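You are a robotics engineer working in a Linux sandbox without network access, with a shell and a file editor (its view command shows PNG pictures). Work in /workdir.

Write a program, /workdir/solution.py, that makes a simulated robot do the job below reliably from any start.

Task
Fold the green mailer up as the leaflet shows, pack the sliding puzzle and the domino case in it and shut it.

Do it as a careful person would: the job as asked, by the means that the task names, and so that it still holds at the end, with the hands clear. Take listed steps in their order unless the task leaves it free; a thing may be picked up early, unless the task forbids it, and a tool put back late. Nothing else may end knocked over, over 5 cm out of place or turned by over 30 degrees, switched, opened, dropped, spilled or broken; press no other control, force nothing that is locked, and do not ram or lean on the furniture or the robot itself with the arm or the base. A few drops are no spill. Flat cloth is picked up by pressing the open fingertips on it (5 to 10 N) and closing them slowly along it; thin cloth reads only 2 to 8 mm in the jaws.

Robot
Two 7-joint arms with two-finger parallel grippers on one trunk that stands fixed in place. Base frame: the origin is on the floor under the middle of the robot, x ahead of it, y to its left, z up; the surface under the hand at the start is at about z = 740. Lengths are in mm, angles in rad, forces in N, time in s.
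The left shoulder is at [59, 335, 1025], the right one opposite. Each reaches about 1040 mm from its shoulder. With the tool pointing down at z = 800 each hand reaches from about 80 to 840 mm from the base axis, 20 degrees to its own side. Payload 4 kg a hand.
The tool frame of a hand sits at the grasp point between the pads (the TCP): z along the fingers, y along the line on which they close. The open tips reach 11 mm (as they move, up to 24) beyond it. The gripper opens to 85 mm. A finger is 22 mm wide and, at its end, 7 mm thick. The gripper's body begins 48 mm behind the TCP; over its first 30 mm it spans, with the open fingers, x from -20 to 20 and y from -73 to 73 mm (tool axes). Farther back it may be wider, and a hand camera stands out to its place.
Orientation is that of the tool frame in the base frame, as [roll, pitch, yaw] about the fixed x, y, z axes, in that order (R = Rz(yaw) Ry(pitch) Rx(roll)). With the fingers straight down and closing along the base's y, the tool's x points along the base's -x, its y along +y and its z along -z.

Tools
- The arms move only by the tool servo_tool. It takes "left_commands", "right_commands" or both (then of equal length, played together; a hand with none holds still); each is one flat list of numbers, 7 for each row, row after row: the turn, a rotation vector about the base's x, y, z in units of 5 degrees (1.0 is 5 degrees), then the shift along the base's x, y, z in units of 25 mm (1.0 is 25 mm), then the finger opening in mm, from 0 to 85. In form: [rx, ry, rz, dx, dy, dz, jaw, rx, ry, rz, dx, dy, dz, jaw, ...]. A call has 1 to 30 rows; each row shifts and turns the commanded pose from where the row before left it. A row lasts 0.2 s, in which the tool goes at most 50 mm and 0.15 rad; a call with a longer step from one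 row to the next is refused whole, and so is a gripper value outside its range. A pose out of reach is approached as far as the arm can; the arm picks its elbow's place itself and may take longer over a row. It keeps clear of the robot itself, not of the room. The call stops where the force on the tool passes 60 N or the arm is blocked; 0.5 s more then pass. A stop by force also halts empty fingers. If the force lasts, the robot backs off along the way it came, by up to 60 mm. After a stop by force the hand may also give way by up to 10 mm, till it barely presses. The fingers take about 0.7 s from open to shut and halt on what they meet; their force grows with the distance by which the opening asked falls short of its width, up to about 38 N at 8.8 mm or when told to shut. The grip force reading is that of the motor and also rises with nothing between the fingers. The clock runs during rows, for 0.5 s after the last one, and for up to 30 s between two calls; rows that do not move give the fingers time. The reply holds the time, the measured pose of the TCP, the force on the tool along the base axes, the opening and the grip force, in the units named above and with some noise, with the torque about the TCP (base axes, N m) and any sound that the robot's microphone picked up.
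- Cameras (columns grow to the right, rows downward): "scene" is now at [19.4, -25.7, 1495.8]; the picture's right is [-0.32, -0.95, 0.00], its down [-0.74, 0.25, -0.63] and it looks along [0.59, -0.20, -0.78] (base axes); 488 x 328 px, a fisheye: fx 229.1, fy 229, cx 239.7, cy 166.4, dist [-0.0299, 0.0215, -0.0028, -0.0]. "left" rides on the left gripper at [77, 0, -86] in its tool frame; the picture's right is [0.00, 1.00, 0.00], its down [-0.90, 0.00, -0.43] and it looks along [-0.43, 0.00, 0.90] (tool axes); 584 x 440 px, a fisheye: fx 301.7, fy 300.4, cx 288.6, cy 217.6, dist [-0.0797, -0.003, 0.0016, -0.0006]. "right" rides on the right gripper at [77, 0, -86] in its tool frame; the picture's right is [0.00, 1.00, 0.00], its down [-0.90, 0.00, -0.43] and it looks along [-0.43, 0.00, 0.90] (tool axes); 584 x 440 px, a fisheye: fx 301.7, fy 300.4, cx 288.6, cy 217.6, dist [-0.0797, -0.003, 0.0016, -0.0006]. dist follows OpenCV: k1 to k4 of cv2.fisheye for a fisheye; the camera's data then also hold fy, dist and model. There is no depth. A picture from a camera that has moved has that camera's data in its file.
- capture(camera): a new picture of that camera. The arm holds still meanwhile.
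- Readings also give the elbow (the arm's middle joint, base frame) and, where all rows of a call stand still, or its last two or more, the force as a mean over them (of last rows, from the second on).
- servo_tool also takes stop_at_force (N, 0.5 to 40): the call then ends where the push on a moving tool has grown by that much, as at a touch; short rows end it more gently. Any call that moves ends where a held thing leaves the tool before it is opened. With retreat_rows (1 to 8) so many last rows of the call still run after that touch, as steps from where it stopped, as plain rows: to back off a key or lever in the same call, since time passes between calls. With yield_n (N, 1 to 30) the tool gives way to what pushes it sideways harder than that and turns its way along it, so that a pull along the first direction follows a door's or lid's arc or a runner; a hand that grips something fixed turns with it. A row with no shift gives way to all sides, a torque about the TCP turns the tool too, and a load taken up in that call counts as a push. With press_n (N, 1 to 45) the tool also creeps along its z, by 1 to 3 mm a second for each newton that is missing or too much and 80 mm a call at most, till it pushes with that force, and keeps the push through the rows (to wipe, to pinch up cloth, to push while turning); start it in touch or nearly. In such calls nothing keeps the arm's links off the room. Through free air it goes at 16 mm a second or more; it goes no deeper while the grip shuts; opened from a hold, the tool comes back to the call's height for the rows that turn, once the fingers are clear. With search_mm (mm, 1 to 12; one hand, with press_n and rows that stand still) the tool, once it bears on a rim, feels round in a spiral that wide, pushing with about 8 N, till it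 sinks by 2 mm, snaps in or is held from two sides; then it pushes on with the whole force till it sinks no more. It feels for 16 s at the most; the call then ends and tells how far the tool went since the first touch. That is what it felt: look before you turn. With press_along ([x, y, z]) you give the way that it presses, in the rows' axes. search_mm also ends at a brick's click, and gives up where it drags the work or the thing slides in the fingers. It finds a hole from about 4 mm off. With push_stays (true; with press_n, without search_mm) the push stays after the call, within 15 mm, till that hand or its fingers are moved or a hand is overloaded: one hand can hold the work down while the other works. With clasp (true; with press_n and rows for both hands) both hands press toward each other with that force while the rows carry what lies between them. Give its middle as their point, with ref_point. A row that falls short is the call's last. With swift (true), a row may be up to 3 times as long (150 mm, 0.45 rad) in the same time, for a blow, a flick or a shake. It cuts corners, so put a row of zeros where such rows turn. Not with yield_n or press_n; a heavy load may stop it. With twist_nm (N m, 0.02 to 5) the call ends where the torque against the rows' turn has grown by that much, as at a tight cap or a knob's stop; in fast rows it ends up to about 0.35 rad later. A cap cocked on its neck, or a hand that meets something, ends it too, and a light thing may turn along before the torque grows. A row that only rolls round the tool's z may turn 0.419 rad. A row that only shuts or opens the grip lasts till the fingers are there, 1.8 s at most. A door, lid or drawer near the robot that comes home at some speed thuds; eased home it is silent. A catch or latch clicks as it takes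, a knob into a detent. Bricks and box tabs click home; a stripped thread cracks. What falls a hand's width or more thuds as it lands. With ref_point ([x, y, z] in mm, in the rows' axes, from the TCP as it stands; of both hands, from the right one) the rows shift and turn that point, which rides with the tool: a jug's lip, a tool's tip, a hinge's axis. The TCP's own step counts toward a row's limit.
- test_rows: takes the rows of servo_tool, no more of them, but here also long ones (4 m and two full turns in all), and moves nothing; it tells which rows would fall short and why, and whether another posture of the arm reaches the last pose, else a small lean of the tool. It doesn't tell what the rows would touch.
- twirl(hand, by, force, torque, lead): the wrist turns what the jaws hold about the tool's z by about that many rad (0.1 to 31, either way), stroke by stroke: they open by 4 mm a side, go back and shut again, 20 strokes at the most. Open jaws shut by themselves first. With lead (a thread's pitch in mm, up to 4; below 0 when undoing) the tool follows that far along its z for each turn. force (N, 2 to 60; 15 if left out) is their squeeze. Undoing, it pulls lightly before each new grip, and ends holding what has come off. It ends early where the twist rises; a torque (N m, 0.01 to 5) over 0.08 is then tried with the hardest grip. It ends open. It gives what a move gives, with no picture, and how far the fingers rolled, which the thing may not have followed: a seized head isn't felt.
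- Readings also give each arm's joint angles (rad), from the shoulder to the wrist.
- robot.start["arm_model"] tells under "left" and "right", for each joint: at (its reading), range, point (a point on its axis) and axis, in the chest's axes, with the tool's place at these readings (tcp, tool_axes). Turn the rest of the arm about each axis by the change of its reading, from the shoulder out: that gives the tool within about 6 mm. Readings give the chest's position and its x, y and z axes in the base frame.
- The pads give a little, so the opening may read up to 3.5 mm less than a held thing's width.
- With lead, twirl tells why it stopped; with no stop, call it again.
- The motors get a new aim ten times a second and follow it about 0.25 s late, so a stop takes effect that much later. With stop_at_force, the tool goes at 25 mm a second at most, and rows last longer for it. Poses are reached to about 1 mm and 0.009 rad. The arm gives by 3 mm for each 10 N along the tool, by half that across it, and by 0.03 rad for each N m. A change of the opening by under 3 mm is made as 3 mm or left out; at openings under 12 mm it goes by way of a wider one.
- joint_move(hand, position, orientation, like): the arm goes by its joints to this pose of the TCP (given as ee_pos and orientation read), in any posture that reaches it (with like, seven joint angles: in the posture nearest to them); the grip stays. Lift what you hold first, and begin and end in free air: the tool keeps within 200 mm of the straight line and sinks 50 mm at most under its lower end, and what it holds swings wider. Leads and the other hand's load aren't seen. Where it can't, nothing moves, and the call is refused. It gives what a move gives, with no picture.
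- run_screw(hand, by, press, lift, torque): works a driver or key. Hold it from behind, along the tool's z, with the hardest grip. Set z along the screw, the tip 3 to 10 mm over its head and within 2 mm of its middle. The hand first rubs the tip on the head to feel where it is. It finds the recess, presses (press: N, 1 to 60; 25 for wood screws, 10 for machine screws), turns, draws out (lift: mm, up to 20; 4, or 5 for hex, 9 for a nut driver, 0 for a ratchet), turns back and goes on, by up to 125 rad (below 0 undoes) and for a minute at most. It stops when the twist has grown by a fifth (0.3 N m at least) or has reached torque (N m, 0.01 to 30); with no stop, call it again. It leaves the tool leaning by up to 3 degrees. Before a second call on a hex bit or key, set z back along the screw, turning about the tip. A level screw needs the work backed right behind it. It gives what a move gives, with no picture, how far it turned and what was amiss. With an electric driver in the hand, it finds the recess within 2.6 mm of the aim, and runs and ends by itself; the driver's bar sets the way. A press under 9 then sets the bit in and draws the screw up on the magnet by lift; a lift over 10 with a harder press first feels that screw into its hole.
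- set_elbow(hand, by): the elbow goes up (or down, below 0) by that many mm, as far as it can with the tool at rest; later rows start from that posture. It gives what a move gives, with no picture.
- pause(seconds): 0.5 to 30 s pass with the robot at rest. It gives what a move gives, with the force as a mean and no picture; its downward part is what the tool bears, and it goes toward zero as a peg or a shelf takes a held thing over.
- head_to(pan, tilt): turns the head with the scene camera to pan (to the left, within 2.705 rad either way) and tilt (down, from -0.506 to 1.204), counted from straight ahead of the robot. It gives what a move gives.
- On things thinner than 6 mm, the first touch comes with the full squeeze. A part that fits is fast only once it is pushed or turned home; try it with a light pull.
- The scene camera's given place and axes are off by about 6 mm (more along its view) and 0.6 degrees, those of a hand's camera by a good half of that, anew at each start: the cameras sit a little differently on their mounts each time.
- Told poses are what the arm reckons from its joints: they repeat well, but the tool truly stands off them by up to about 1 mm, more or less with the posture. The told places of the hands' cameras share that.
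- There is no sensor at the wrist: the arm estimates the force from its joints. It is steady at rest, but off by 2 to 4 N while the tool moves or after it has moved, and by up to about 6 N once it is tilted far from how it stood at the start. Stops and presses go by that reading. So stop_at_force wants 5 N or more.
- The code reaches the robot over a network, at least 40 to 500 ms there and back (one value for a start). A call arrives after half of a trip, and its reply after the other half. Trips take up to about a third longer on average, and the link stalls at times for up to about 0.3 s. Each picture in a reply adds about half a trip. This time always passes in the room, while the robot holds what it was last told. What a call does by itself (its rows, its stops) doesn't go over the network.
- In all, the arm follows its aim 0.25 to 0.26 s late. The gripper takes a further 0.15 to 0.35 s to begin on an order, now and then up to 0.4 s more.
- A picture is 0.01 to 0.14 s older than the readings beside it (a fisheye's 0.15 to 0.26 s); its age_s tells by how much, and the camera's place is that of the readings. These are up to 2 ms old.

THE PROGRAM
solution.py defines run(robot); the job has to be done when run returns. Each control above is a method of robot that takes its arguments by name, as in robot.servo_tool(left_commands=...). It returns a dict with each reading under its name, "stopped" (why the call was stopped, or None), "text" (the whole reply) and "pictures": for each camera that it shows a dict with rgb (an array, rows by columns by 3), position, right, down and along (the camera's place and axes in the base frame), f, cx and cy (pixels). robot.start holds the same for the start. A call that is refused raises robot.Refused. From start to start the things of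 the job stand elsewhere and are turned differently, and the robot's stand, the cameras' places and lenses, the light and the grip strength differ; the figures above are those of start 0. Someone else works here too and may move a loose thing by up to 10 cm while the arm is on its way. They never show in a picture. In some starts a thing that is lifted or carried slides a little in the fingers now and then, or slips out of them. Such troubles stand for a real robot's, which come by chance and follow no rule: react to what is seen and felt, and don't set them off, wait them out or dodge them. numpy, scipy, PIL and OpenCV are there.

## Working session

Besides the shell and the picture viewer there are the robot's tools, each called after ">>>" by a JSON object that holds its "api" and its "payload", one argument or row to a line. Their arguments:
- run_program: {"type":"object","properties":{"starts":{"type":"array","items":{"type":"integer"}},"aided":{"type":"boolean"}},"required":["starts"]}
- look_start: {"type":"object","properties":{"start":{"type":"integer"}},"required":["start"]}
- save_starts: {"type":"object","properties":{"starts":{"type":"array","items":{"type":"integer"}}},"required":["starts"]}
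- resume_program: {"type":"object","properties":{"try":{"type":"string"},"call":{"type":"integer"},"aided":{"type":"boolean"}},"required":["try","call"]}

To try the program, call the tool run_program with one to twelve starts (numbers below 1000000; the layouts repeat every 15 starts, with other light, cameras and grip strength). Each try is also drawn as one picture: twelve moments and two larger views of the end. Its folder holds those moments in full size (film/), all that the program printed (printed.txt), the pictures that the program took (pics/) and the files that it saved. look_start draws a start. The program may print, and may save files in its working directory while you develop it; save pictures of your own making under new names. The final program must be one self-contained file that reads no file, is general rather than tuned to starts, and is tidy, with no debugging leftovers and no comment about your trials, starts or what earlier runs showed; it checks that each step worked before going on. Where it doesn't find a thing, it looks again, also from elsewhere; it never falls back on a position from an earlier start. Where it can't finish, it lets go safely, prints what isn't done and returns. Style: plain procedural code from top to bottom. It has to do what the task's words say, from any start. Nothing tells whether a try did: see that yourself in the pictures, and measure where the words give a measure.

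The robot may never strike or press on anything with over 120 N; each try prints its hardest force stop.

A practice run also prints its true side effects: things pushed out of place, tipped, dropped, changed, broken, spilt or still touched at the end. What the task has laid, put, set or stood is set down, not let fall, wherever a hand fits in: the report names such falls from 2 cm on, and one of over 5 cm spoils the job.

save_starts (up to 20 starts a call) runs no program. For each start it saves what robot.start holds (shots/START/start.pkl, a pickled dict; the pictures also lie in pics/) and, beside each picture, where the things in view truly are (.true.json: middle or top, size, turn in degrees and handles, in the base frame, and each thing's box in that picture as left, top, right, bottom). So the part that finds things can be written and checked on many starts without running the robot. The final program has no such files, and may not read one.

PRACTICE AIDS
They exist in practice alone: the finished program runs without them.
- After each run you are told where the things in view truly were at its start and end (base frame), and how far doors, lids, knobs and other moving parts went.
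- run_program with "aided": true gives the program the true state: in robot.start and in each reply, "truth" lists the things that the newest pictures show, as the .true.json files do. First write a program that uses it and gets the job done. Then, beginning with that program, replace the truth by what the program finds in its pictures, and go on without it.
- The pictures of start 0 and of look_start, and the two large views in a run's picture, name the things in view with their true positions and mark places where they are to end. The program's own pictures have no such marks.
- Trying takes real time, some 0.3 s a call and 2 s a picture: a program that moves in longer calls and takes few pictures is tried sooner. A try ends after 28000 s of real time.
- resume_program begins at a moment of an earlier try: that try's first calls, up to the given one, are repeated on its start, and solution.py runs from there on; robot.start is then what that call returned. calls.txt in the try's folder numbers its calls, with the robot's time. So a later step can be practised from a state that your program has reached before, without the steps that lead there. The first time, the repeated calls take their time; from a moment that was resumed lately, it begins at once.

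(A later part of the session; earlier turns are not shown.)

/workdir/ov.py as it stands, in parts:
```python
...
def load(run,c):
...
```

View /tmp/s.png

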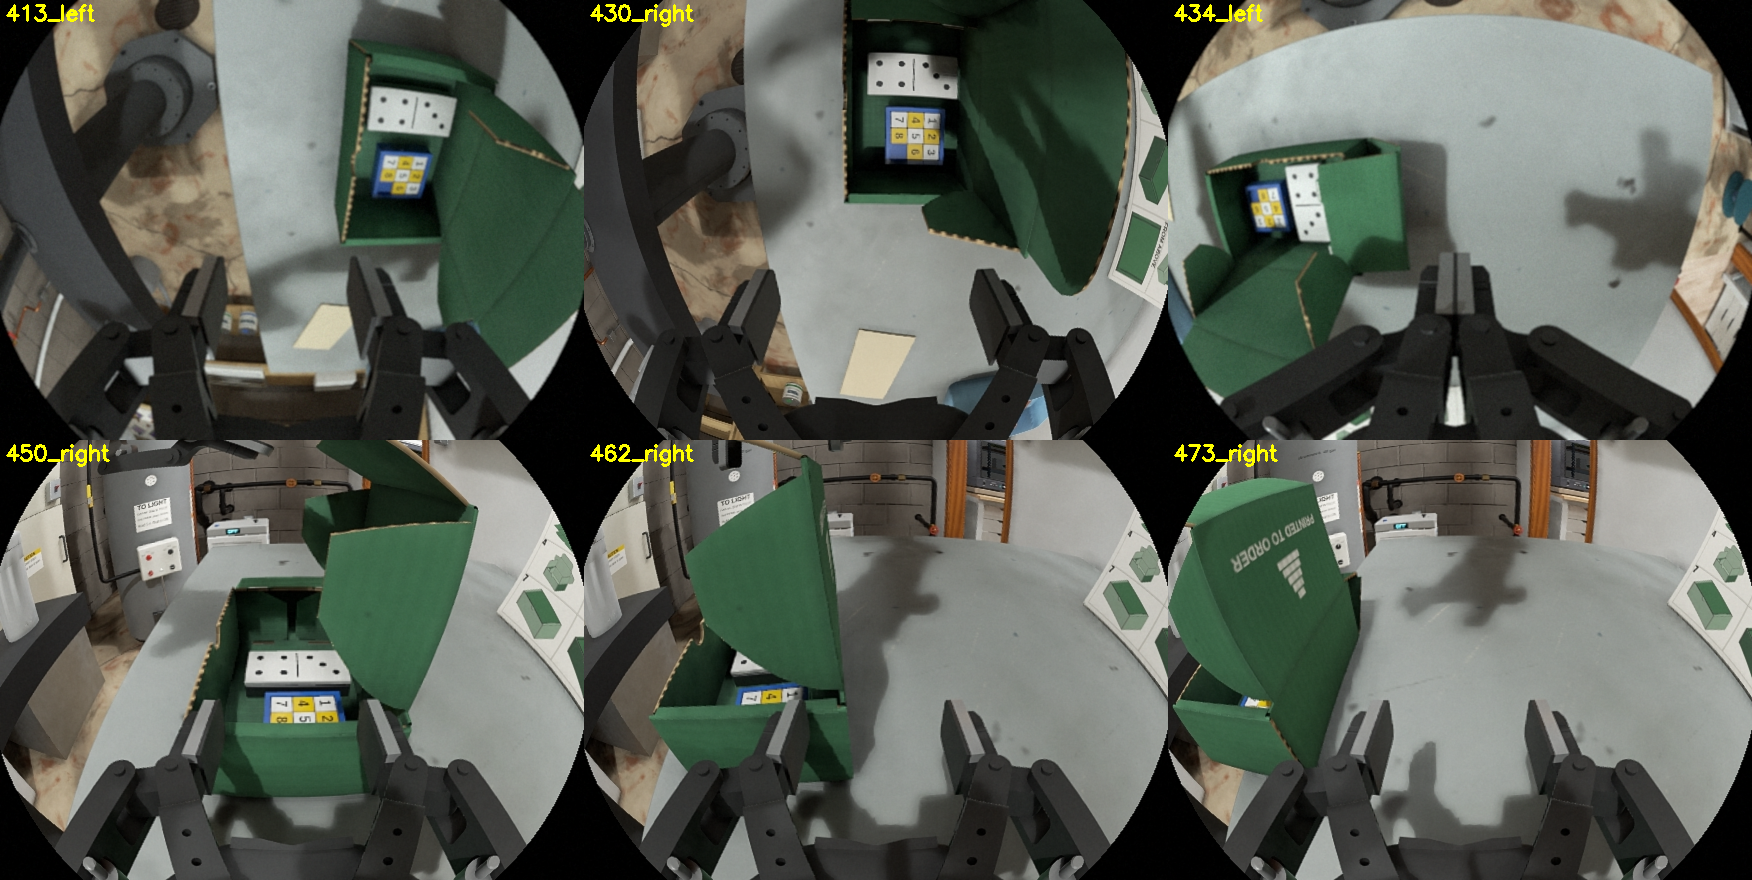

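```bash
cd /workdir && python3 - <<'E'
import cv2,numpy as np,glob,json
ims=[]
for d in sorted(glob.glob('runs/056_start*'))+['runs/054_start5029','runs/054_start1005']:
    fs=sorted(glob.glob(d+'/pics/*_right.png'))
    f=fs[-2] if '10050' not in d else d+'/pics/450_right.png'
    im=cv2.imread(f)[0:440,130:520].copy(); cv2.putText(im,d[5:]+' '+f[-13:-10],(5,20),0,0.6,(0,255,255),2); ims.append(im)
    j=json.load(open(f[:-3]+'json')); print(d,f[-13:],np.round(j['position'],1),np.round(j['along'],3))
cv2.imwrite('/tmp/s.png',np.vstack([np.hstack(ims[i:i+4]) for i in (0,4,8)]))
E
```

```text
runs/056_start10050 450_right.png [569.6 -15.1 910.9] [ 0.026  0.803 -0.596]
runs/056_start1015 451_right.png [577.2 -16.1 911. ] [-0.009  0.802 -0.598]
runs/056_start2021 451_right.png [566.7 -12.3 912.4] [ 0.025  0.8   -0.599]
runs/056_start3027 434_right.png [568.8 -12.9 911.7] [ 0.009  0.802 -0.598]
runs/056_start4033 464_right.png [574.  -16.9 910.5] [ 0.011  0.802 -0.597]
runs/056_start5039 453_right.png [574.3 -12.8 912.2] [-0.007  0.802 -0.598]
runs/056_start6002 444_right.png [570.6 -14.5 912.3] [ 0.004  0.804 -0.595]
runs/056_start7008 448_right.png [565.9 -12.2 912.2] [ 0.017  0.805 -0.593]
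runs/056_start8013 429_right.png [574.5 -14.5 911.9] [-0.004  0.805 -0.594]
runs/056_start9009 444_right.png [580.9 -14.1 912.4] [-0.004  0.801 -0.598]
runs/054_start5029 440_right.png [574.8 -13.5 911.1] [-0.006  0.8   -0.6  ]
runs/054_start1005 451_right.png [571.8 -13.6 912.5] [ 0.008  0.802 -0.597]
```

View /tmp/s.png

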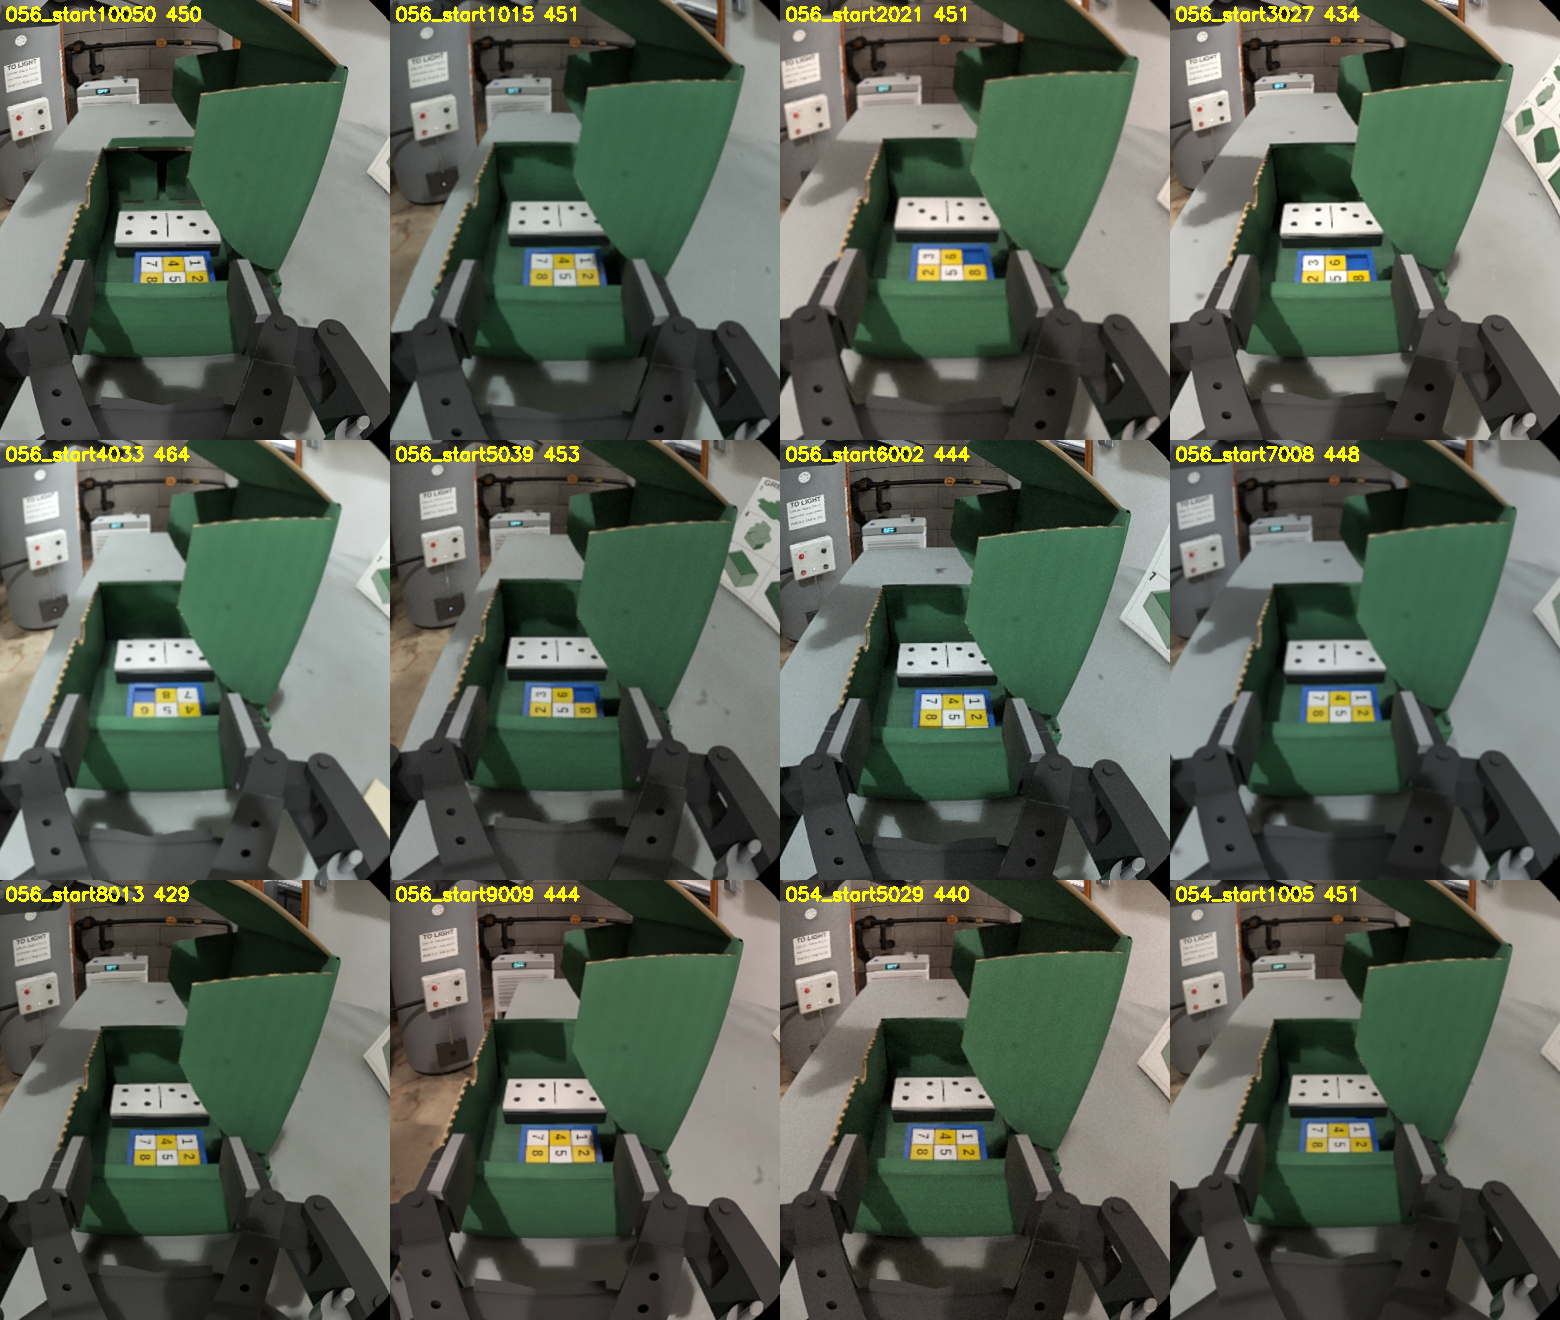

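```bash
cd /workdir && sed -n 900,1150p solution.py; python3 - <<'E'
import cv2,numpy as np
d='runs/056_start10050/pics/'
ims=[]
for n in ['280_left','301_left','313_left','320_right','322_right','328_left','332_right','343_right','349_right','363_left','392_left','406_left']:
    im=cv2.resize(cv2.imread(d+n+'.png'),None,fx=0.75,fy=0.75); cv2.putText(im,n,(5,20),0,0.7,(0,255,255),2); ims.append(im)
cv2.imwrite('/tmp/s.png',np.vstack([np.hstack(ims[i:i+4]) for i in (0,4,8)]))
E
```

```text
    sweep("right", push, 55, 100, 8)
    wait(3)
    sweep("right", push, 100, 70, 5)
    move("right", behind(S.aim["right"], 70))


def raise_right_wall():
    """Get under the right side flap where it overhangs the table and stand it up."""
    def push(a):
        r, v, *stance = between([(15, 48, -44, 300, 50), (40, 48, -44, 320, 56), (70, 50, -43, 335, 56),
                                 (90, 52, -42, 340, 55)], a)
        return touch("right outer wall", {"right outer wall": a}, 88.2 + r, v, 270, *stance)

    before = shifted(push(-20), about_z(S.yaw) @ [0, -35, 0])
    park("right")
    move("right", [above(before, 120), before, push(-20)], 30)
    sweep("right", push, -20, 90)
    wait(3)
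    move("right", [push(70), at(160, -40, 45, 270, 345, 56), at(260, -40, 80, 270, 345, 56)], 20)


def raise_left_wall():
    """The same on the left, where the arm has to come from the flap's end."""
    def corner_at(u, v, z, toward, lean):
        pose = at(u, v, z, toward + 180, toward, lean)
        return shifted(pose, -11 * axes(pose)[:, 0])

    path = [corner_at(*key) for key in (
        (-240, -42, -10, 208, 62), (-205, -42, -10, 208, 62), (-203, -40, 20, 204, 62), (-185, -25, 45, 192, 65),
        (-155, -10, 45, 180, 65), (-128, 0, 42, 180, 65), (-105, 0, 48, 180, 65), (-89, 0, 52, 180, 62))]
    park("left", *AT_FLAP_END)
    move("left", [above(path[0], 120), path[0]])
    move("left", path[1:], 13)
    wait(3)
    move("left", [*path[6:3:-1], corner_at(-260, 0, 80, 180, 60)], 25)


def roll_wall(hand):
    """Roll the inner wall over the ears with the open fingers as a vee, and press its tabs into their slots."""
    s = SIDE[hand]
    keys = [(185, 78, 76, 20), (150, 84, 76, 32), (122, 90, 74, 46), (94, 96, 66, 58), (66, 94, 52, 62),
            (48, 78, 38, 62), (42, 57, 26, 56), (44, 36, 10, 46), (54, 20, 0, 35.5), (60, 15, 0, 29.5),
            (69, 18, 8, 20.7), (76, 16.5, 5, 13.6), (80.3, 15, 0, 9.2)]
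    path = [at(s * (u + jaw / 2 * cos(lean)), -4, z - jaw / 2 * sin(lean), 270, 90 - 90 * s, lean, jaw)
            for u, z, lean, jaw in keys]
    park(hand, *FROM_SIDE[hand])
    move(hand, [behind(path[0], 70), path[0]])
    move(hand, path[1:7], 10)
    move(hand, path[7:10], 8)
    move(hand, [*path[10:], path[-1], path[-1]], 4)
    move(hand, at(85 * s, 30, 24, 270, 270, 36, path[-1][6]), 6)
    bear_down(hand, 44, force(hand), sink=12)
    move(hand, np.r_[measured(hand)[:3], S.aim[hand][3:]], 8)
    set_jaw(hand, 34)
    move(hand, [behind(S.aim[hand], 40), at(85 * s, -4, 110, 270, 270, 10, 34)])


def side_wall(hand):
    return [f"{hand} {part}" for part in ("outer wall", "wall top", "inner wall")]


def fold_side_wall(hand):
    """Fold this hand's side wall until it stands locked, while the other hand holds the mailer."""
    s, parts, outer = SIDE[hand], side_wall(hand), f"{hand} outer wall"
    for _ in range(3):
        if S.angles[outer] < 30:
            hold_at(OTHER[hand], S.edge + 25, S.work_y)
            if hand == "right":
                straighten_back_wall()
                raise_right_wall()
            else:
                raise_left_wall()
            S.angles[outer] = 50
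        if hand == "left":
            park(hand)
            hold_at("right", max(S.edge + 25, 540), 150)
        hold(OTHER[hand])
        roll_wall(hand)
        move(hand, at(170 * s, -30, 170, 270, 90 - 90 * s, 15, 85))
        S.angles.update(dict.fromkeys(parts, 90))
        inspect(hand, dict.fromkeys(parts, (0, 90)))
        if S.angles[outer] > 78:
            S.angles.update(dict.fromkeys(parts, 90))
            move(hand, at(85 * s, -4, 110, 270))
            press_on(hand, at(85 * s, -4, 66, 270), 32)
            lift_off(hand, 100)
            return
    raise Trouble(f"the {hand} side wall doesn't lock")


# ---------------------------------------------------------------- packing

def grasp_pose(name):
    """The best pose, down at the table, for taking an item across its width.

    The hand leans toward its camera, as it must in the box to keep off the lid, and further where reach needs it.
    """
    x, y, yaw = S.items[name]
    to_shoulder = np.array([59 - x, -335 - y]) / np.hypot(59 - x, -335 - y)
    choices = []
    for turn in (0, 90, 180, 270) if name == "sliding puzzle" else (90, 270):
        spin = 40 + wrap(yaw + turn - 40)
        side = np.array([cos(spin), sin(spin)])
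        for extra in range(25):
            pose = np.r_[x, y, TABLE, spin, 12 * side + extra * to_shoulder, ITEMS[name][0] + 22]
            if not overreach("right", above(pose, 80)).any():
                break
        cost = 8 * extra + 0.1 * abs(spin - 130) + 200 * (pose[4:6] @ side < 9)
        cost += max(0, 230 - np.linalg.norm([x, y] + 110 * side - S.origin[:2]))
        for other in S.items.values():
            gaps = [np.linalg.norm([x, y] + way * 45 * axes(pose)[:2, 1] - other[:2]) for way in (1, -1)]
            cost += 0 if other is S.items[name] else 3 * max(0, 80 - min(gaps))
        choices.append((cost, pose))
    return min(choices, key=lambda choice: choice[0])[1]


def holds_item(name):
    return abs(opening("right") - ITEMS[name][0] + 1) < 3.5


def feel_down(pose):
    """Lower the right hand toward a pose until it touches. Tells how far above the pose that was."""
    if move("right", above(pose, 16), 5, stop_at_force=8):
        move("right", above(pose, -3), 2, stop_at_force=8)
    return measured("right")[2] - pose[2]


def pick(name):
    """Take an item off the board or the table. Tells how far the hand leans toward its camera."""
    for _ in range(6):
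        x, y, _ = S.items[name]
        hover("right", x - 10, y, 150, 180)
        found = find_item(take("right"), name, x, y, 130, ITEM_HEIGHT + 3)
        S.items[name] = search_item(name, [(x, y)]) if found is None else found
        pose = grasp_pose(name)
        move("right", [within_reach("right", above(pose, 150)), above(pose, 80)])
        found = find_item(take("right"), name, *pose[:2], 30, ITEM_HEIGHT + 4)
        if found is not None and np.linalg.norm(found[:2] - pose[:2]) < 12:
            pose[:4] = *found[:2], TABLE, pose[3] + wrap(found[2] - pose[3], 90)
            frame = axes(pose)
            pose[2] += 11 * abs(frame[2, 0]) + (pose[6] / 2 + 5) * abs(frame[2, 1])
            move("right", above(pose, 32), 25)
            clearance = feel_down(pose)
            if clearance < 10:
                move("right", above(pose, max(clearance, 0) + 3), 5)
                set_jaw("right", ITEMS[name][0] - 7)
                if holds_item(name):
                    del S.items[name]
                    return pose[4] * cos(pose[3]) + pose[5] * sin(pose[3])
                set_jaw("right", pose[6])
        move("right", within_reach("right", above(S.aim["right"], 120)))
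    raise Trouble(f"the {name} can't be picked up")


def packing_pose(u, v, z, pitch, jaw):
    """A pose with the fingers closing from left to right. Near a side wall the hand has to lean away from it."""
    roll = np.interp(u, [-35, -10, 20, 40, 100], [13, 0, 0, -10, 0])
    return at(u, v, z + abs(roll) / 3, 270, np.degrees(np.arctan2(-pitch, roll)), np.hypot(pitch, roll), jaw)


def bring(name, poses, step=25):
    """Carry the held item through the poses. Tells whether it is still held at the last one."""
    for pose in poses:
        if not move("right", pose, step, carrying=True) and holds_item(name):
            move("right", pose, step)
        if not holds_item(name):
            return False
    return True


def leave_item(name):
    """Let go of an item that has come to rest, and draw the hand back."""
    move("right", above(np.r_[measured("right")[:3], S.aim["right"][3:]], 0.5))
    set_jaw("right", ITEMS[name][0] + 6)
    move("right", behind(S.aim["right"], 90), 20)


def carry_in(name, pitch, u):
    """Bring the held item to the mailer, see how it sits in the fingers, and set it down inside at u.

    One that has shifted in the fingers, or that doesn't go in, is set down beside the mailer.
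    """
    jaw = S.aim["right"][6]
    inspect("left")
    beside, outside = packing_pose(250, 10, 50, pitch, jaw), packing_pose(170, 0, 95, pitch, jaw)
    lifted = within_reach("right", above(S.aim["right"], 40))
    if not bring(name, [lifted, packing_pose(310, 10, 50, pitch, jaw), beside]):
        return
    held = find_item(take("right"), name, *beside[:2], 20, 45 + ITEM_HEIGHT)
    if held is not None:
        goal = packing_pose(u, 13 - to_box([*held[:2], 0])[1], 7, pitch, jaw)
        if not bring(name, [outside, above(goal, 88), above(goal, 50)]):
            return
        if feel_down(goal) < 16:
            leave_item(name)
            return
        if not bring(name, [above(goal, 88), outside, beside]):
            return
    feel_down(above(beside, -45))
    leave_item(name)


def in_box(name):
    """Where an item lies in the mailer, as u, v and turn; None if it isn't seen there."""
    move("right", [above(S.aim["right"], max(0, TABLE + 100 - S.aim["right"][2])), packing_pose(10, 0, 130, 12, 85)])
    inspect("right")
    found = find_item(take("right"), name, *S.origin[:2], 60, ITEM_HEIGHT + CARD)
    if found is None:
        return None
    u, v, _ = to_box([*found[:2], 0])
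    turn = wrap(found[2] - S.yaw, 90 if name == "sliding puzzle" else 180)
    return (u, v, turn) if abs(u) < 65 and abs(v) < 35 else None


def set_straight(name, place, u):
    """Take up an item that lies astray in the mailer and set it down properly at u."""
    width, v = ITEMS[name][0], np.clip(place[1], -3, 12)
    pose = packing_pose(place[0], v, 7, 12, width + 12) + [0, 0, 0, place[2], 0, 0, 0]
    move("right", [above(pose, 88), above(pose, 50)], 25)
    if feel_down(pose) < 10:
        move("right", above(np.r_[measured("right")[:3], pose[3:]], 3))
        set_jaw("right", width - 7)
        goal = packing_pose(u, 3 - place[1] + v, 7, 12, width - 7)
        if bring(name, [above(S.aim["right"], 12), above(goal, 12)], 6):
            feel_down(goal)
    leave_item(name)


def leave_box():
    """Take the right hand out to the side, round the lid's wing."""
    move("right", packing_pose(240, -10, 130, 12, 85))


def pack(name, u):
    """Put an item into the mailer at u, and fetch it again if it slips. Tells where it lies then."""
    if not stands_at(S.edge + 80, 200):
        hold_at("right", S.edge + 80, 200)
    if holds_card("right"):
        release("right")
    move("left", at(-240, -30, 200, 270))
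    for _ in range(6):
        if name in S.items:
            carry_in(name, pick(name), u)
        x, y = S.aim["right"][:2]
        place = in_box(name)
        for _ in range(3):
            if place and abs(place[2]) < 35 and (abs(place[0] - u) > 10 or place[1] < -5 or abs(place[2]) > 10):
                set_straight(name, place, u)
                place = in_box(name)
        if place:
            return place
```

View /tmp/s.png

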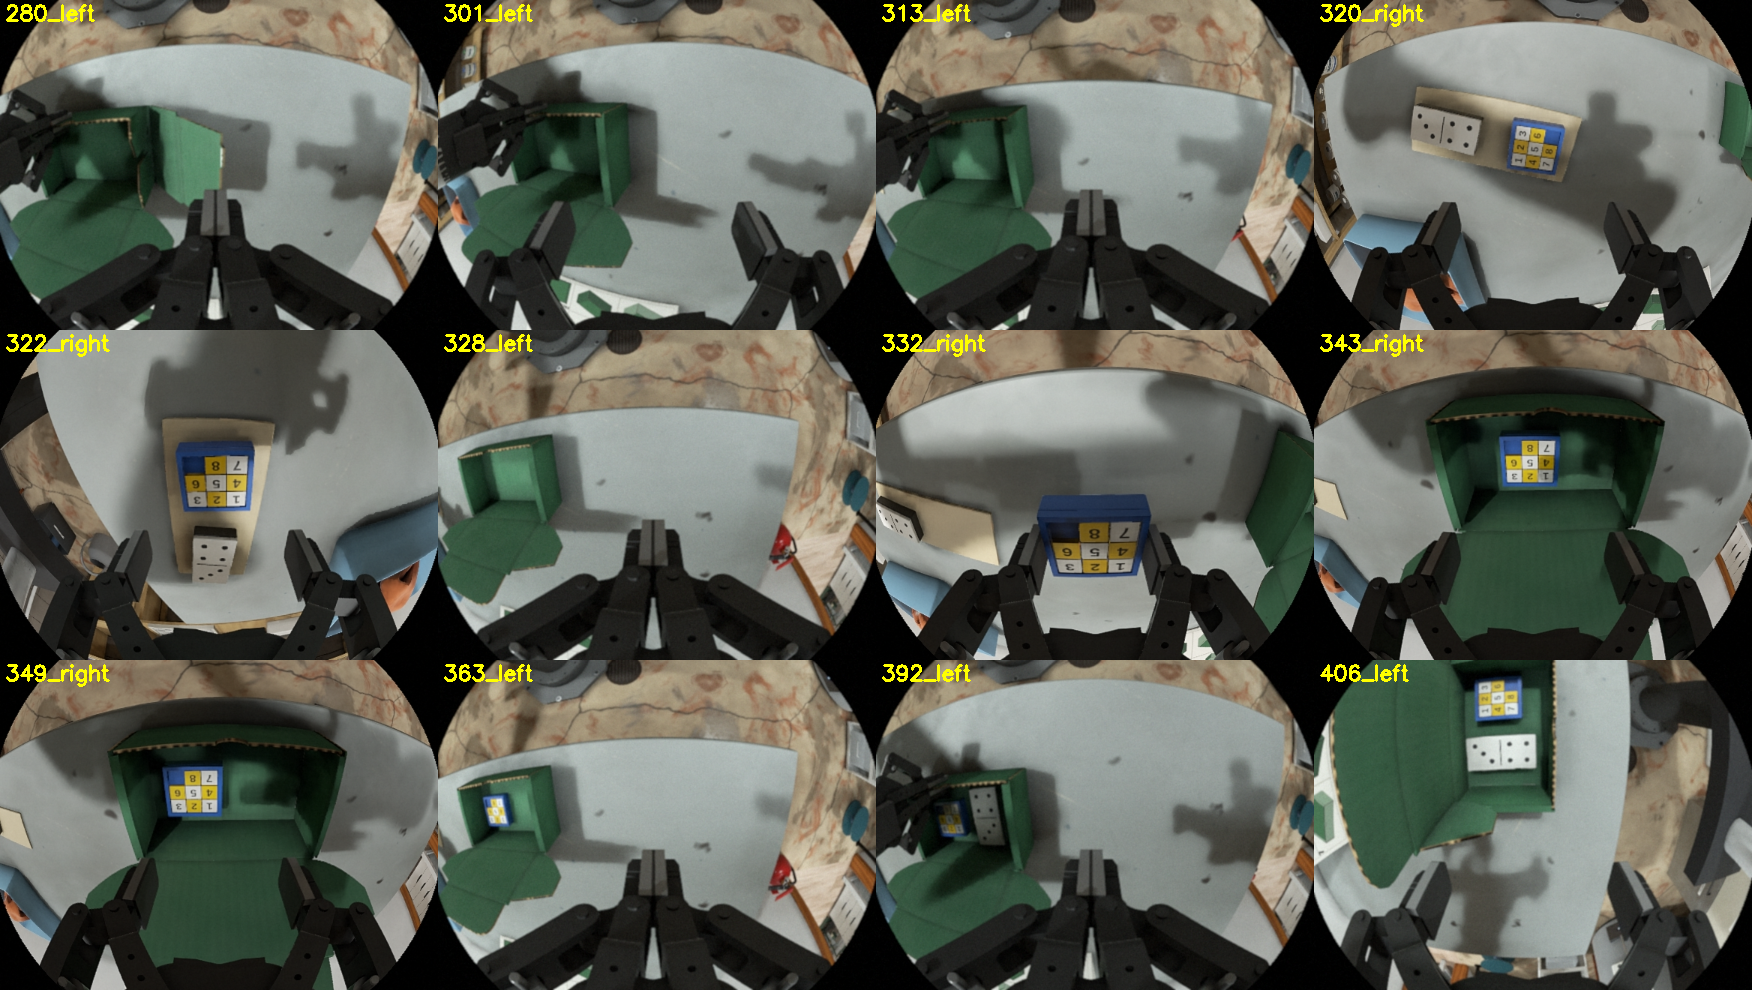

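```bash
cd /workdir && python3 - <<'E'
import cv2,numpy as np,glob
def caps(d): return sorted(glob.glob(d+'/pics/*.png'))
def crop(f,x0,y0,w,h,s):
    im=cv2.imread(f)[y0:y0+h,x0:x0+w]; im=(255*(im/255.)**0.6).astype(np.uint8)
    im=cv2.resize(im,None,fx=s,fy=s,interpolation=cv2.INTER_CUBIC); cv2.putText(im,f[9:].replace('/pics/',' '),(5,20),0,0.6,(0,255,255),2); return im
rows=[]
for d in ['runs/056_start10050','runs/056_start2021','runs/056_start9009']:
    c=caps(d)
    if '10050' in d: c=[f for f in c if f.split('/')[-1]<'463']
    print(d,[f.split('/')[-1][:5] for f in c[-24:]])
    r=[c[-21],c[-15],c[-8],c[-6],c[-5]]
    rows.append(np.hstack([crop(r[0],130,115,170,170,2),crop(r[1],340,70,170,170,2),crop(r[2],90,120,170,170,2),crop(r[3],180,80,170,170,2),crop(r[4],330,10,170,170,2)]))
cv2.imwrite('/tmp/s.png',np.vstack(rows))
E
```

```text
runs/056_start10050 ['301_l', '313_l', '320_r', '322_r', '328_l', '332_r', '343_r', '344_r', '349_r', '350_r', '354_r', '356_r', '363_l', '367_r', '377_r', '378_r', '386_r', '392_l', '406_l', '413_l', '430_r', '434_l', '450_r', '462_r']
runs/056_start2021 ['302_l', '315_l', '321_r', '323_r', '330_l', '334_r', '344_r', '345_r', '351_r', '352_r', '356_r', '358_r', '364_l', '368_r', '379_r', '380_r', '388_r', '394_l', '408_l', '414_l', '431_r', '435_l', '451_r', '462_r']
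runs/056_start9009 ['295_l', '308_l', '314_r', '316_r', '323_l', '327_r', '337_r', '338_r', '344_r', '345_r', '349_r', '351_r', '357_l', '361_r', '372_r', '373_r', '381_r', '387_l', '401_l', '407_l', '424_r', '428_l', '444_r', '455_r']
```

View /tmp/s.png

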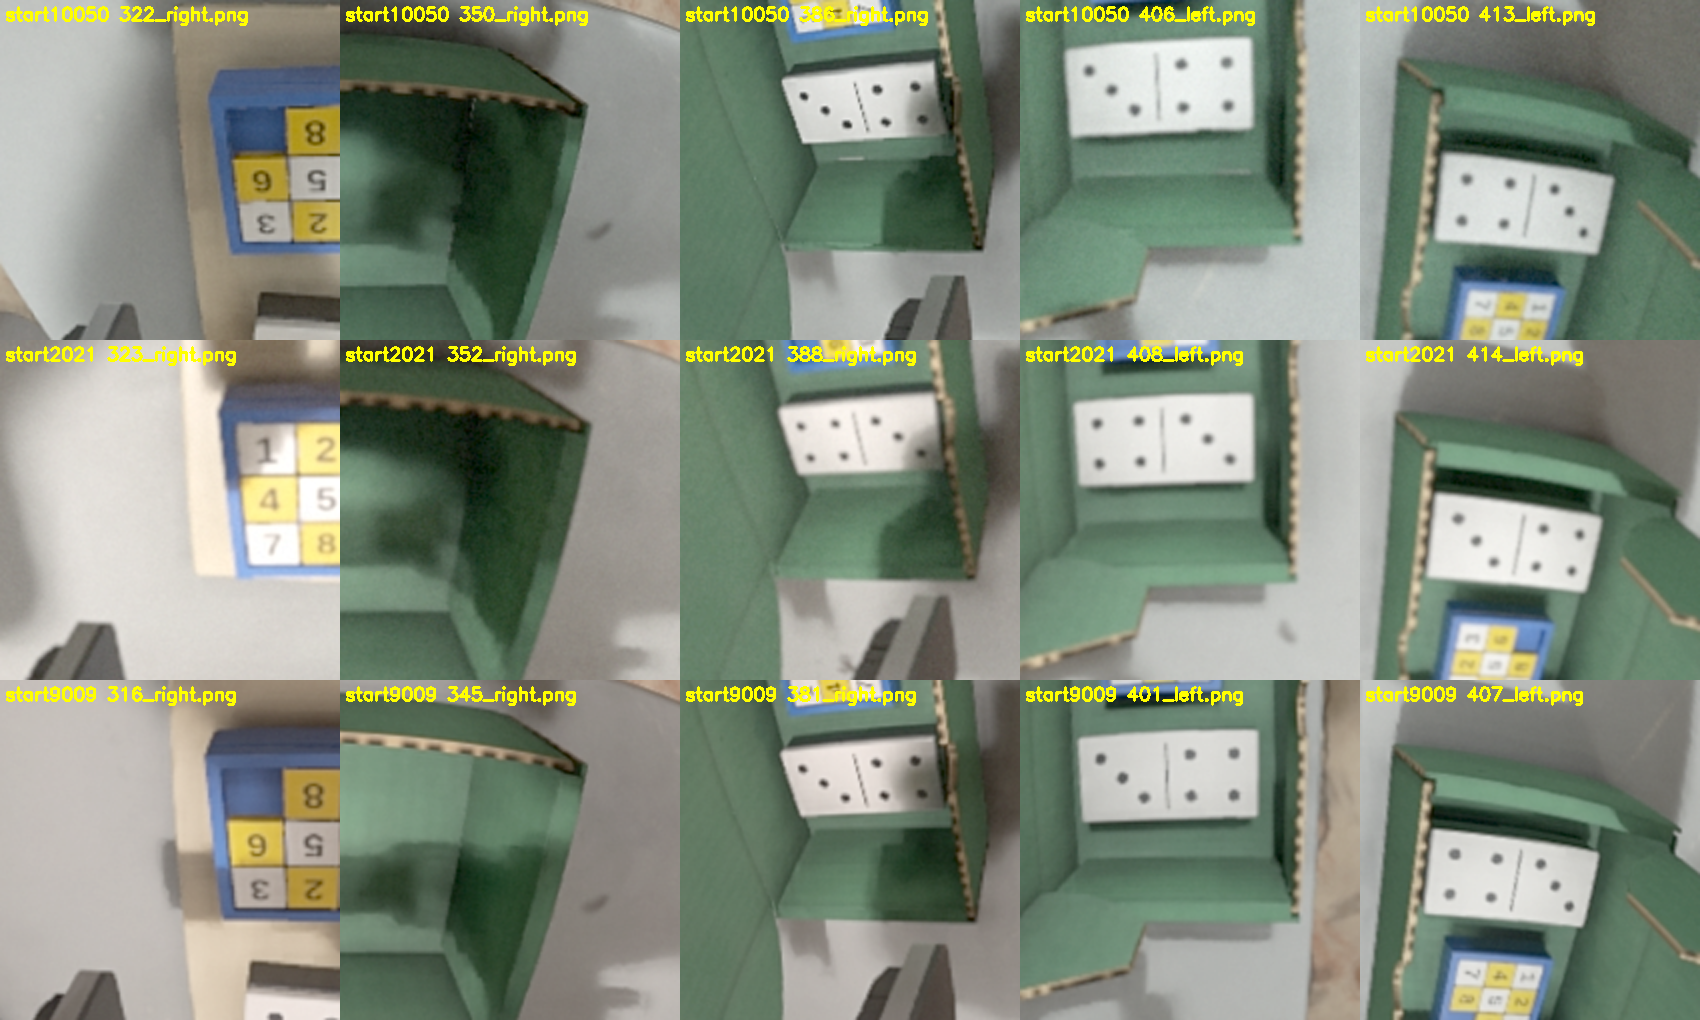

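```bash
cd /workdir && for d in runs/05[0235]_*; do [ -f $d/log.txt ] || continue; echo $d; python3 - $d <<'E'
import sys,re
for blk in open(sys.argv[1]+'/log.txt').read().split('== ')[1:]:
    m=re.search(r'.*(heard|click|sound).*',blk)
    if m: print('   ',blk.split('\n')[0][:100],'|',m.group(0)[:120])
E
done 2>&1 | head -120; cat extra0.py; cat dev.py | head -90; cat mk2.sh
```

```text
runs/050_start0
runs/050_start1
    187 servo_tool steps>fold_side_walls>fold_side_wall>roll_wall>bear_down {'right_commands': [0.0, 0.0 | heard: click, click
    239 servo_tool steps>fold_side_walls>fold_side_wall>roll_wall>bear_down {'left_commands': [0.0, 0.0, | heard: click, click
runs/050_start13
    183 servo_tool steps>fold_side_walls>fold_side_wall>roll_wall>bear_down {'right_commands': [0.0, 0.0 | heard: click, click
    232 servo_tool steps>fold_side_walls>fold_side_wall>roll_wall>bear_down {'left_commands': [0.0, 0.0, | heard: click, click
runs/050_start9
    185 servo_tool steps>fold_side_walls>fold_side_wall>roll_wall>bear_down {'right_commands': [0.0, 0.0 | heard: click, click
    237 servo_tool steps>fold_side_walls>fold_side_wall>roll_wall>bear_down {'left_commands': [0.0, 0.0, | heard: click, click
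runs/052_start20
    196 servo_tool steps>attempt>fold_side_wall>roll_wall>bear_down {'right_commands': [0.0, 0.0, 0.0, 0 | heard: click, click
    245 servo_tool steps>attempt>fold_side_wall>roll_wall>bear_down {'left_commands': [0.0, 0.0, 0.0, 0. | heard: click, click
runs/052_start21
    193 servo_tool steps>attempt>fold_side_wall>roll_wall>bear_down {'right_commands': [0.0, 0.0, 0.0, - | heard: click, click
    242 servo_tool steps>attempt>fold_side_wall>roll_wall>bear_down {'left_commands': [0.0, 0.0, 0.0, 0. | heard: click, click
runs/052_start22
    195 servo_tool steps>attempt>fold_side_wall>roll_wall>bear_down {'right_commands': [0.0, 0.0, 0.0, 0 | heard: click, click
    247 servo_tool steps>attempt>fold_side_wall>roll_wall>bear_down {'left_commands': [0.0, 0.0, 0.0, 0. | heard: click, click
runs/052_start23
    190 servo_tool steps>attempt>fold_side_wall>roll_wall>bear_down {'right_commands': [0.0, 0.0, 0.0, - | heard: click, click
    239 servo_tool steps>attempt>fold_side_wall>roll_wall>bear_down {'left_commands': [0.0, 0.0, 0.0, 0. | heard: click, click
runs/052_start25
    193 servo_tool steps>attempt>fold_side_wall>roll_wall>bear_down {'right_commands': [0.0, 0.0, 0.0, - | heard: click, click
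    238 servo_tool steps>attempt>fold_side_wall>roll_wall {'left_commands': [-0.008596946740467182, -0.7 | heard: click, click
runs/052_start26
    205 servo_tool steps>attempt>fold_side_wall>roll_wall>bear_down {'right_commands': [0.0, 0.0, 0.0, - | heard: click, click
    254 servo_tool steps>attempt>fold_side_wall>roll_wall>bear_down {'left_commands': [0.0, 0.0, 0.0, 0. | heard: click, click
runs/052_start29
    196 servo_tool steps>attempt>fold_side_wall>roll_wall>bear_down {'right_commands': [0.0, 0.0, 0.0, 0 | heard: click, click
    247 servo_tool steps>attempt>fold_side_wall>roll_wall>bear_down {'left_commands': [0.0, 0.0, 0.0, 0. | heard: click, click
runs/052_start42
    180 servo_tool steps>attempt>fold_side_wall>roll_wall>bear_down {'right_commands': [0.0, 0.0, 0.0, - | heard: click, click
    228 servo_tool steps>attempt>fold_side_wall>roll_wall>bear_down {'left_commands': [0.0, 0.0, 0.0, 0. | heard: click, click
runs/053_start31
    192 servo_tool steps>attempt>attempt>fold_side_wall>roll_wall>bear_down {'right_commands': [0.0, 0.0 | heard: click, click
    246 servo_tool steps>attempt>attempt>fold_side_wall>roll_wall>bear_down {'left_commands': [0.0, 0.0, | heard: click, click
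runs/053_start34
    194 servo_tool steps>attempt>attempt>fold_side_wall>roll_wall>bear_down {'right_commands': [0.0, 0.0 | heard: click, click
    246 servo_tool steps>attempt>attempt>fold_side_wall>roll_wall>bear_down {'left_commands': [0.0, 0.0, | heard: click, click
runs/053_start39
    194 servo_tool steps>attempt>attempt>fold_side_wall>roll_wall>bear_down {'right_commands': [0.0, 0.0 | heard: click, click
    240 servo_tool steps>attempt>attempt>fold_side_wall>roll_wall {'left_commands': [-0.5333293778117281 | heard: click, click
runs/053_start43
    189 servo_tool steps>attempt>attempt>fold_side_wall>roll_wall>bear_down {'right_commands': [0.0, 0.0 | heard: click, click
    241 servo_tool steps>attempt>attempt>fold_side_wall>roll_wall>bear_down {'left_commands': [0.0, 0.0, | heard: click, click
runs/055_start3017
    197 servo_tool steps>attempt>fold_side_wall>roll_wall>bear_down>bear_down {'right_commands': [0.0, 0 | heard: click, click
    248 servo_tool steps>attempt>fold_side_wall>roll_wall {'left_commands': [-0.000376484681423373, -0.7 | heard: click, click
runs/055_start4023
    191 servo_tool steps>attempt>fold_side_wall>roll_wall>bear_down>bear_down {'right_commands': [0.0, 0 | heard: click, click
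    245 servo_tool steps>attempt>fold_side_wall>roll_wall>bear_down>bear_down {'left_commands': [0.0, 0. | heard: click, click
def steps(a,b=99):
    for what,*step in STEPS[a:b]:
        note('=====',what,'t',S.reply['t'])
        if not attempt(*step): note('GAVE UP'); print('Not done',what); break
    call('capture',camera='scene'); report('end')
_let_go=let_go
def let_go(hand):
    import traceback,sys
    e=sys.exc_info()[1]
    if hand=='left':
        note('TROUBLE',e,[f'{f.name}:{f.lineno}' for f in traceback.extract_tb(e.__traceback__)])
        for h in HANDS: note(h,S.reply[h+'_joint angles'],S.aim[h])
    _let_go(hand)
_find_item=find_item
def find_item(shot,name,*a):
    r=_find_item(shot,name,*a); t=D.T.get(name)
    note('item',name,'0.99',r,(f"err {np.r_[r[:2]-t['centre'][:2],wrap(r[2]-t['yaw'],90)]} z {t['centre'][2]} tilt {t['tilt']}" if r is not None and t and name in D.seen else t and (t['centre'],t['tilt'],name in D.seen))); return r
_feel=feel_down
def feel_down(pose):
    r=_feel(pose); note('feel',round(r,1),force('right'),opening('right')); return r
def ang(tag,*cams):
    seen=set()
    for c in cams or ('scene',): call('capture',camera=c); seen|=set(D.seen)
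    m=D.T['green mailer']
    note(tag,' '.join(f"{short(n)}={D.T[n]['now']:.0f}" for n in CREASES if n in seen and abs(D.T[n]['now'])>0.5),'| box',to_box(m['centre']),m['yaw'],m['tilt'],
         *[f"| {h[0]} {to_box(measured(h)[:3])} F {force(h)@about_z(S.yaw)} op {opening(h)} {S.reply[h+'_finger_force']}" for h in HANDS])

# ======================== development wrapper
import pickle, os, copy, time
np.set_printoptions(precision=1, suppress=True, linewidth=200)
D=SimpleNamespace(n=0,T={},seen=[],saved={},log=open('log.txt','w'))
_call=call
def _name(n): return n.replace('green mailer ','').replace('lid wing','wing').replace('tuck flap','tuck')
def _plain(x):
    if isinstance(x,np.ndarray): return ('A',x.tolist())
    if isinstance(x,dict): return {k:_plain(v) for k,v in x.items()}
    if isinstance(x,np.floating): return float(x)
    return x
def _back(x):
    if isinstance(x,tuple) and len(x)==2 and x[0]=='A': return np.array(x[1])
    if isinstance(x,dict): return {k:_back(v) for k,v in x.items()}
    return x
def _snap(): return {k:_plain(v) for k,v in vars(S).items() if k not in('robot','reply')}
def call(control,**kw):
    D.saved[D.n]=_snap() if control!='servo_tool' else {**_snap(),'aim':D.aim}
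    try: r=_call(control,**kw)
    except S.robot.Refused as e:
        D.log.write(f'== REFUSED {control} {str(kw)[:300]} {e}\n'); raise
    D.n+=1; D.aim=_plain(S.aim); D.saved[D.n]=_snap(); pickle.dump(D.saved,open('saved.pkl','wb'))
    who=[f.name for f in __import__('traceback').extract_stack()[:-1] if f.name not in('move','call','<module>','run','_run_code','_run_module_code','run_path','_run_module_as_main')]
    D.log.write(f'== {D.n} {control} {">".join(who)} {str(kw)[:120]}\n{r["text"]}\n'); D.log.flush()
    if control=='capture':
        for t in r.get('truth',[]): D.T[_name(t['name'])]=t
        D.seen=[_name(t['name']) for t in r.get('truth',[])]
        pickle.dump((kw['camera'],r['pictures'][kw['camera']],dict(D.T),D.seen,_snap()),open(f'cap{D.n:03d}.pkl','wb'))
    for l in r['text'].split('\n'):
        if any(k in l for k in ('reach','short','blocked','heard','stopped in')): D.log.write('!! '+l+'\n'); note('  !',who[-1] if who else '',l[:110])
    if control=='joint_move': D.aim={**D.aim,kw['hand']:_plain(measured(kw['hand'],S.aim[kw['hand']][6]))}
    return r
def note(*a): print(f'[{D.n}]',*a,file=D.notes,flush=True)
D.notes=open('notes.txt','w')
def short(n): return ''.join(w[0] for w in n.split()) if ' ' in n else n
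def report(tag):
    m=D.T.get('green mailer')
    o=f'{tag} {S.origin[:2]} {S.yaw:.1f}'
    if m and 'green mailer' in D.seen: o+=f" err {about_z(-S.yaw)[:2,:2]@(S.origin[:2]-m['centre'][:2])} {S.yaw-m['yaw']:.1f}"+(f" tilt {m['tilt']}" if m['tilt'] else '')
    for n in CREASES:
        t=D.T[n]['now'] if n in D.seen else None
        if abs(S.angles[n])>2 or abs(t or 0)>2: o+=f" {short(n)}={S.angles[n]:.0f}"+(f'/{t:.0f}' if t is not None else '')
    note(o)
def show(tag,*hs): note(tag,*[f"| {h[0]} {to_box(measured(h)[:3])} F {force(h)@about_z(S.yaw)} op {opening(h)}" for h in hs or HANDS])
if 'look' in globals():
    _look=look
    def look(*a,**k):
        r=_look(*a,**k); report(f"{__import__('traceback').extract_stack()[-3].name}>{__import__('traceback').extract_stack()[-2].name} {a[0][0]} {r} {getattr(D,'share',0):.2f}"); return r
    _fit=fit
    def fit(*a,**k):
        r=_fit(*a,**k); D.share=r[1]; return r
_begin=begin
def begin(robot):
    _begin(robot)
    if RESUME:
        D.n=RESUME[0]
        for k,v in RESUME[1].items(): setattr(S,k,_back(v))
    D.aim=_plain(S.aim)
#!/bin/bash
# mk2.sh ["body" [run call]]  : dev build;   mk2.sh final : final build
if [ "$1" = final ]; then cat src/*.py > solution.py; python3 -m py_compile solution.py; exit; fi
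cat src/*.py dev.py extra.py > solution.py
R=None
if [ -n "$2" ]; then R=$(python3 -c "
import pickle,glob
d=pickle.load(open(glob.glob('runs/$2*')[0]+'/saved.pkl','rb')); n=$3; print((n,d[n]))"); fi
echo "RESUME=$R" >> solution.py
if [ -n "$1" ]; then printf 'def run(robot):\n    begin(robot)\n    %s\n' "$1" >> solution.py; fi
python3 -m py_compile solution.py
```

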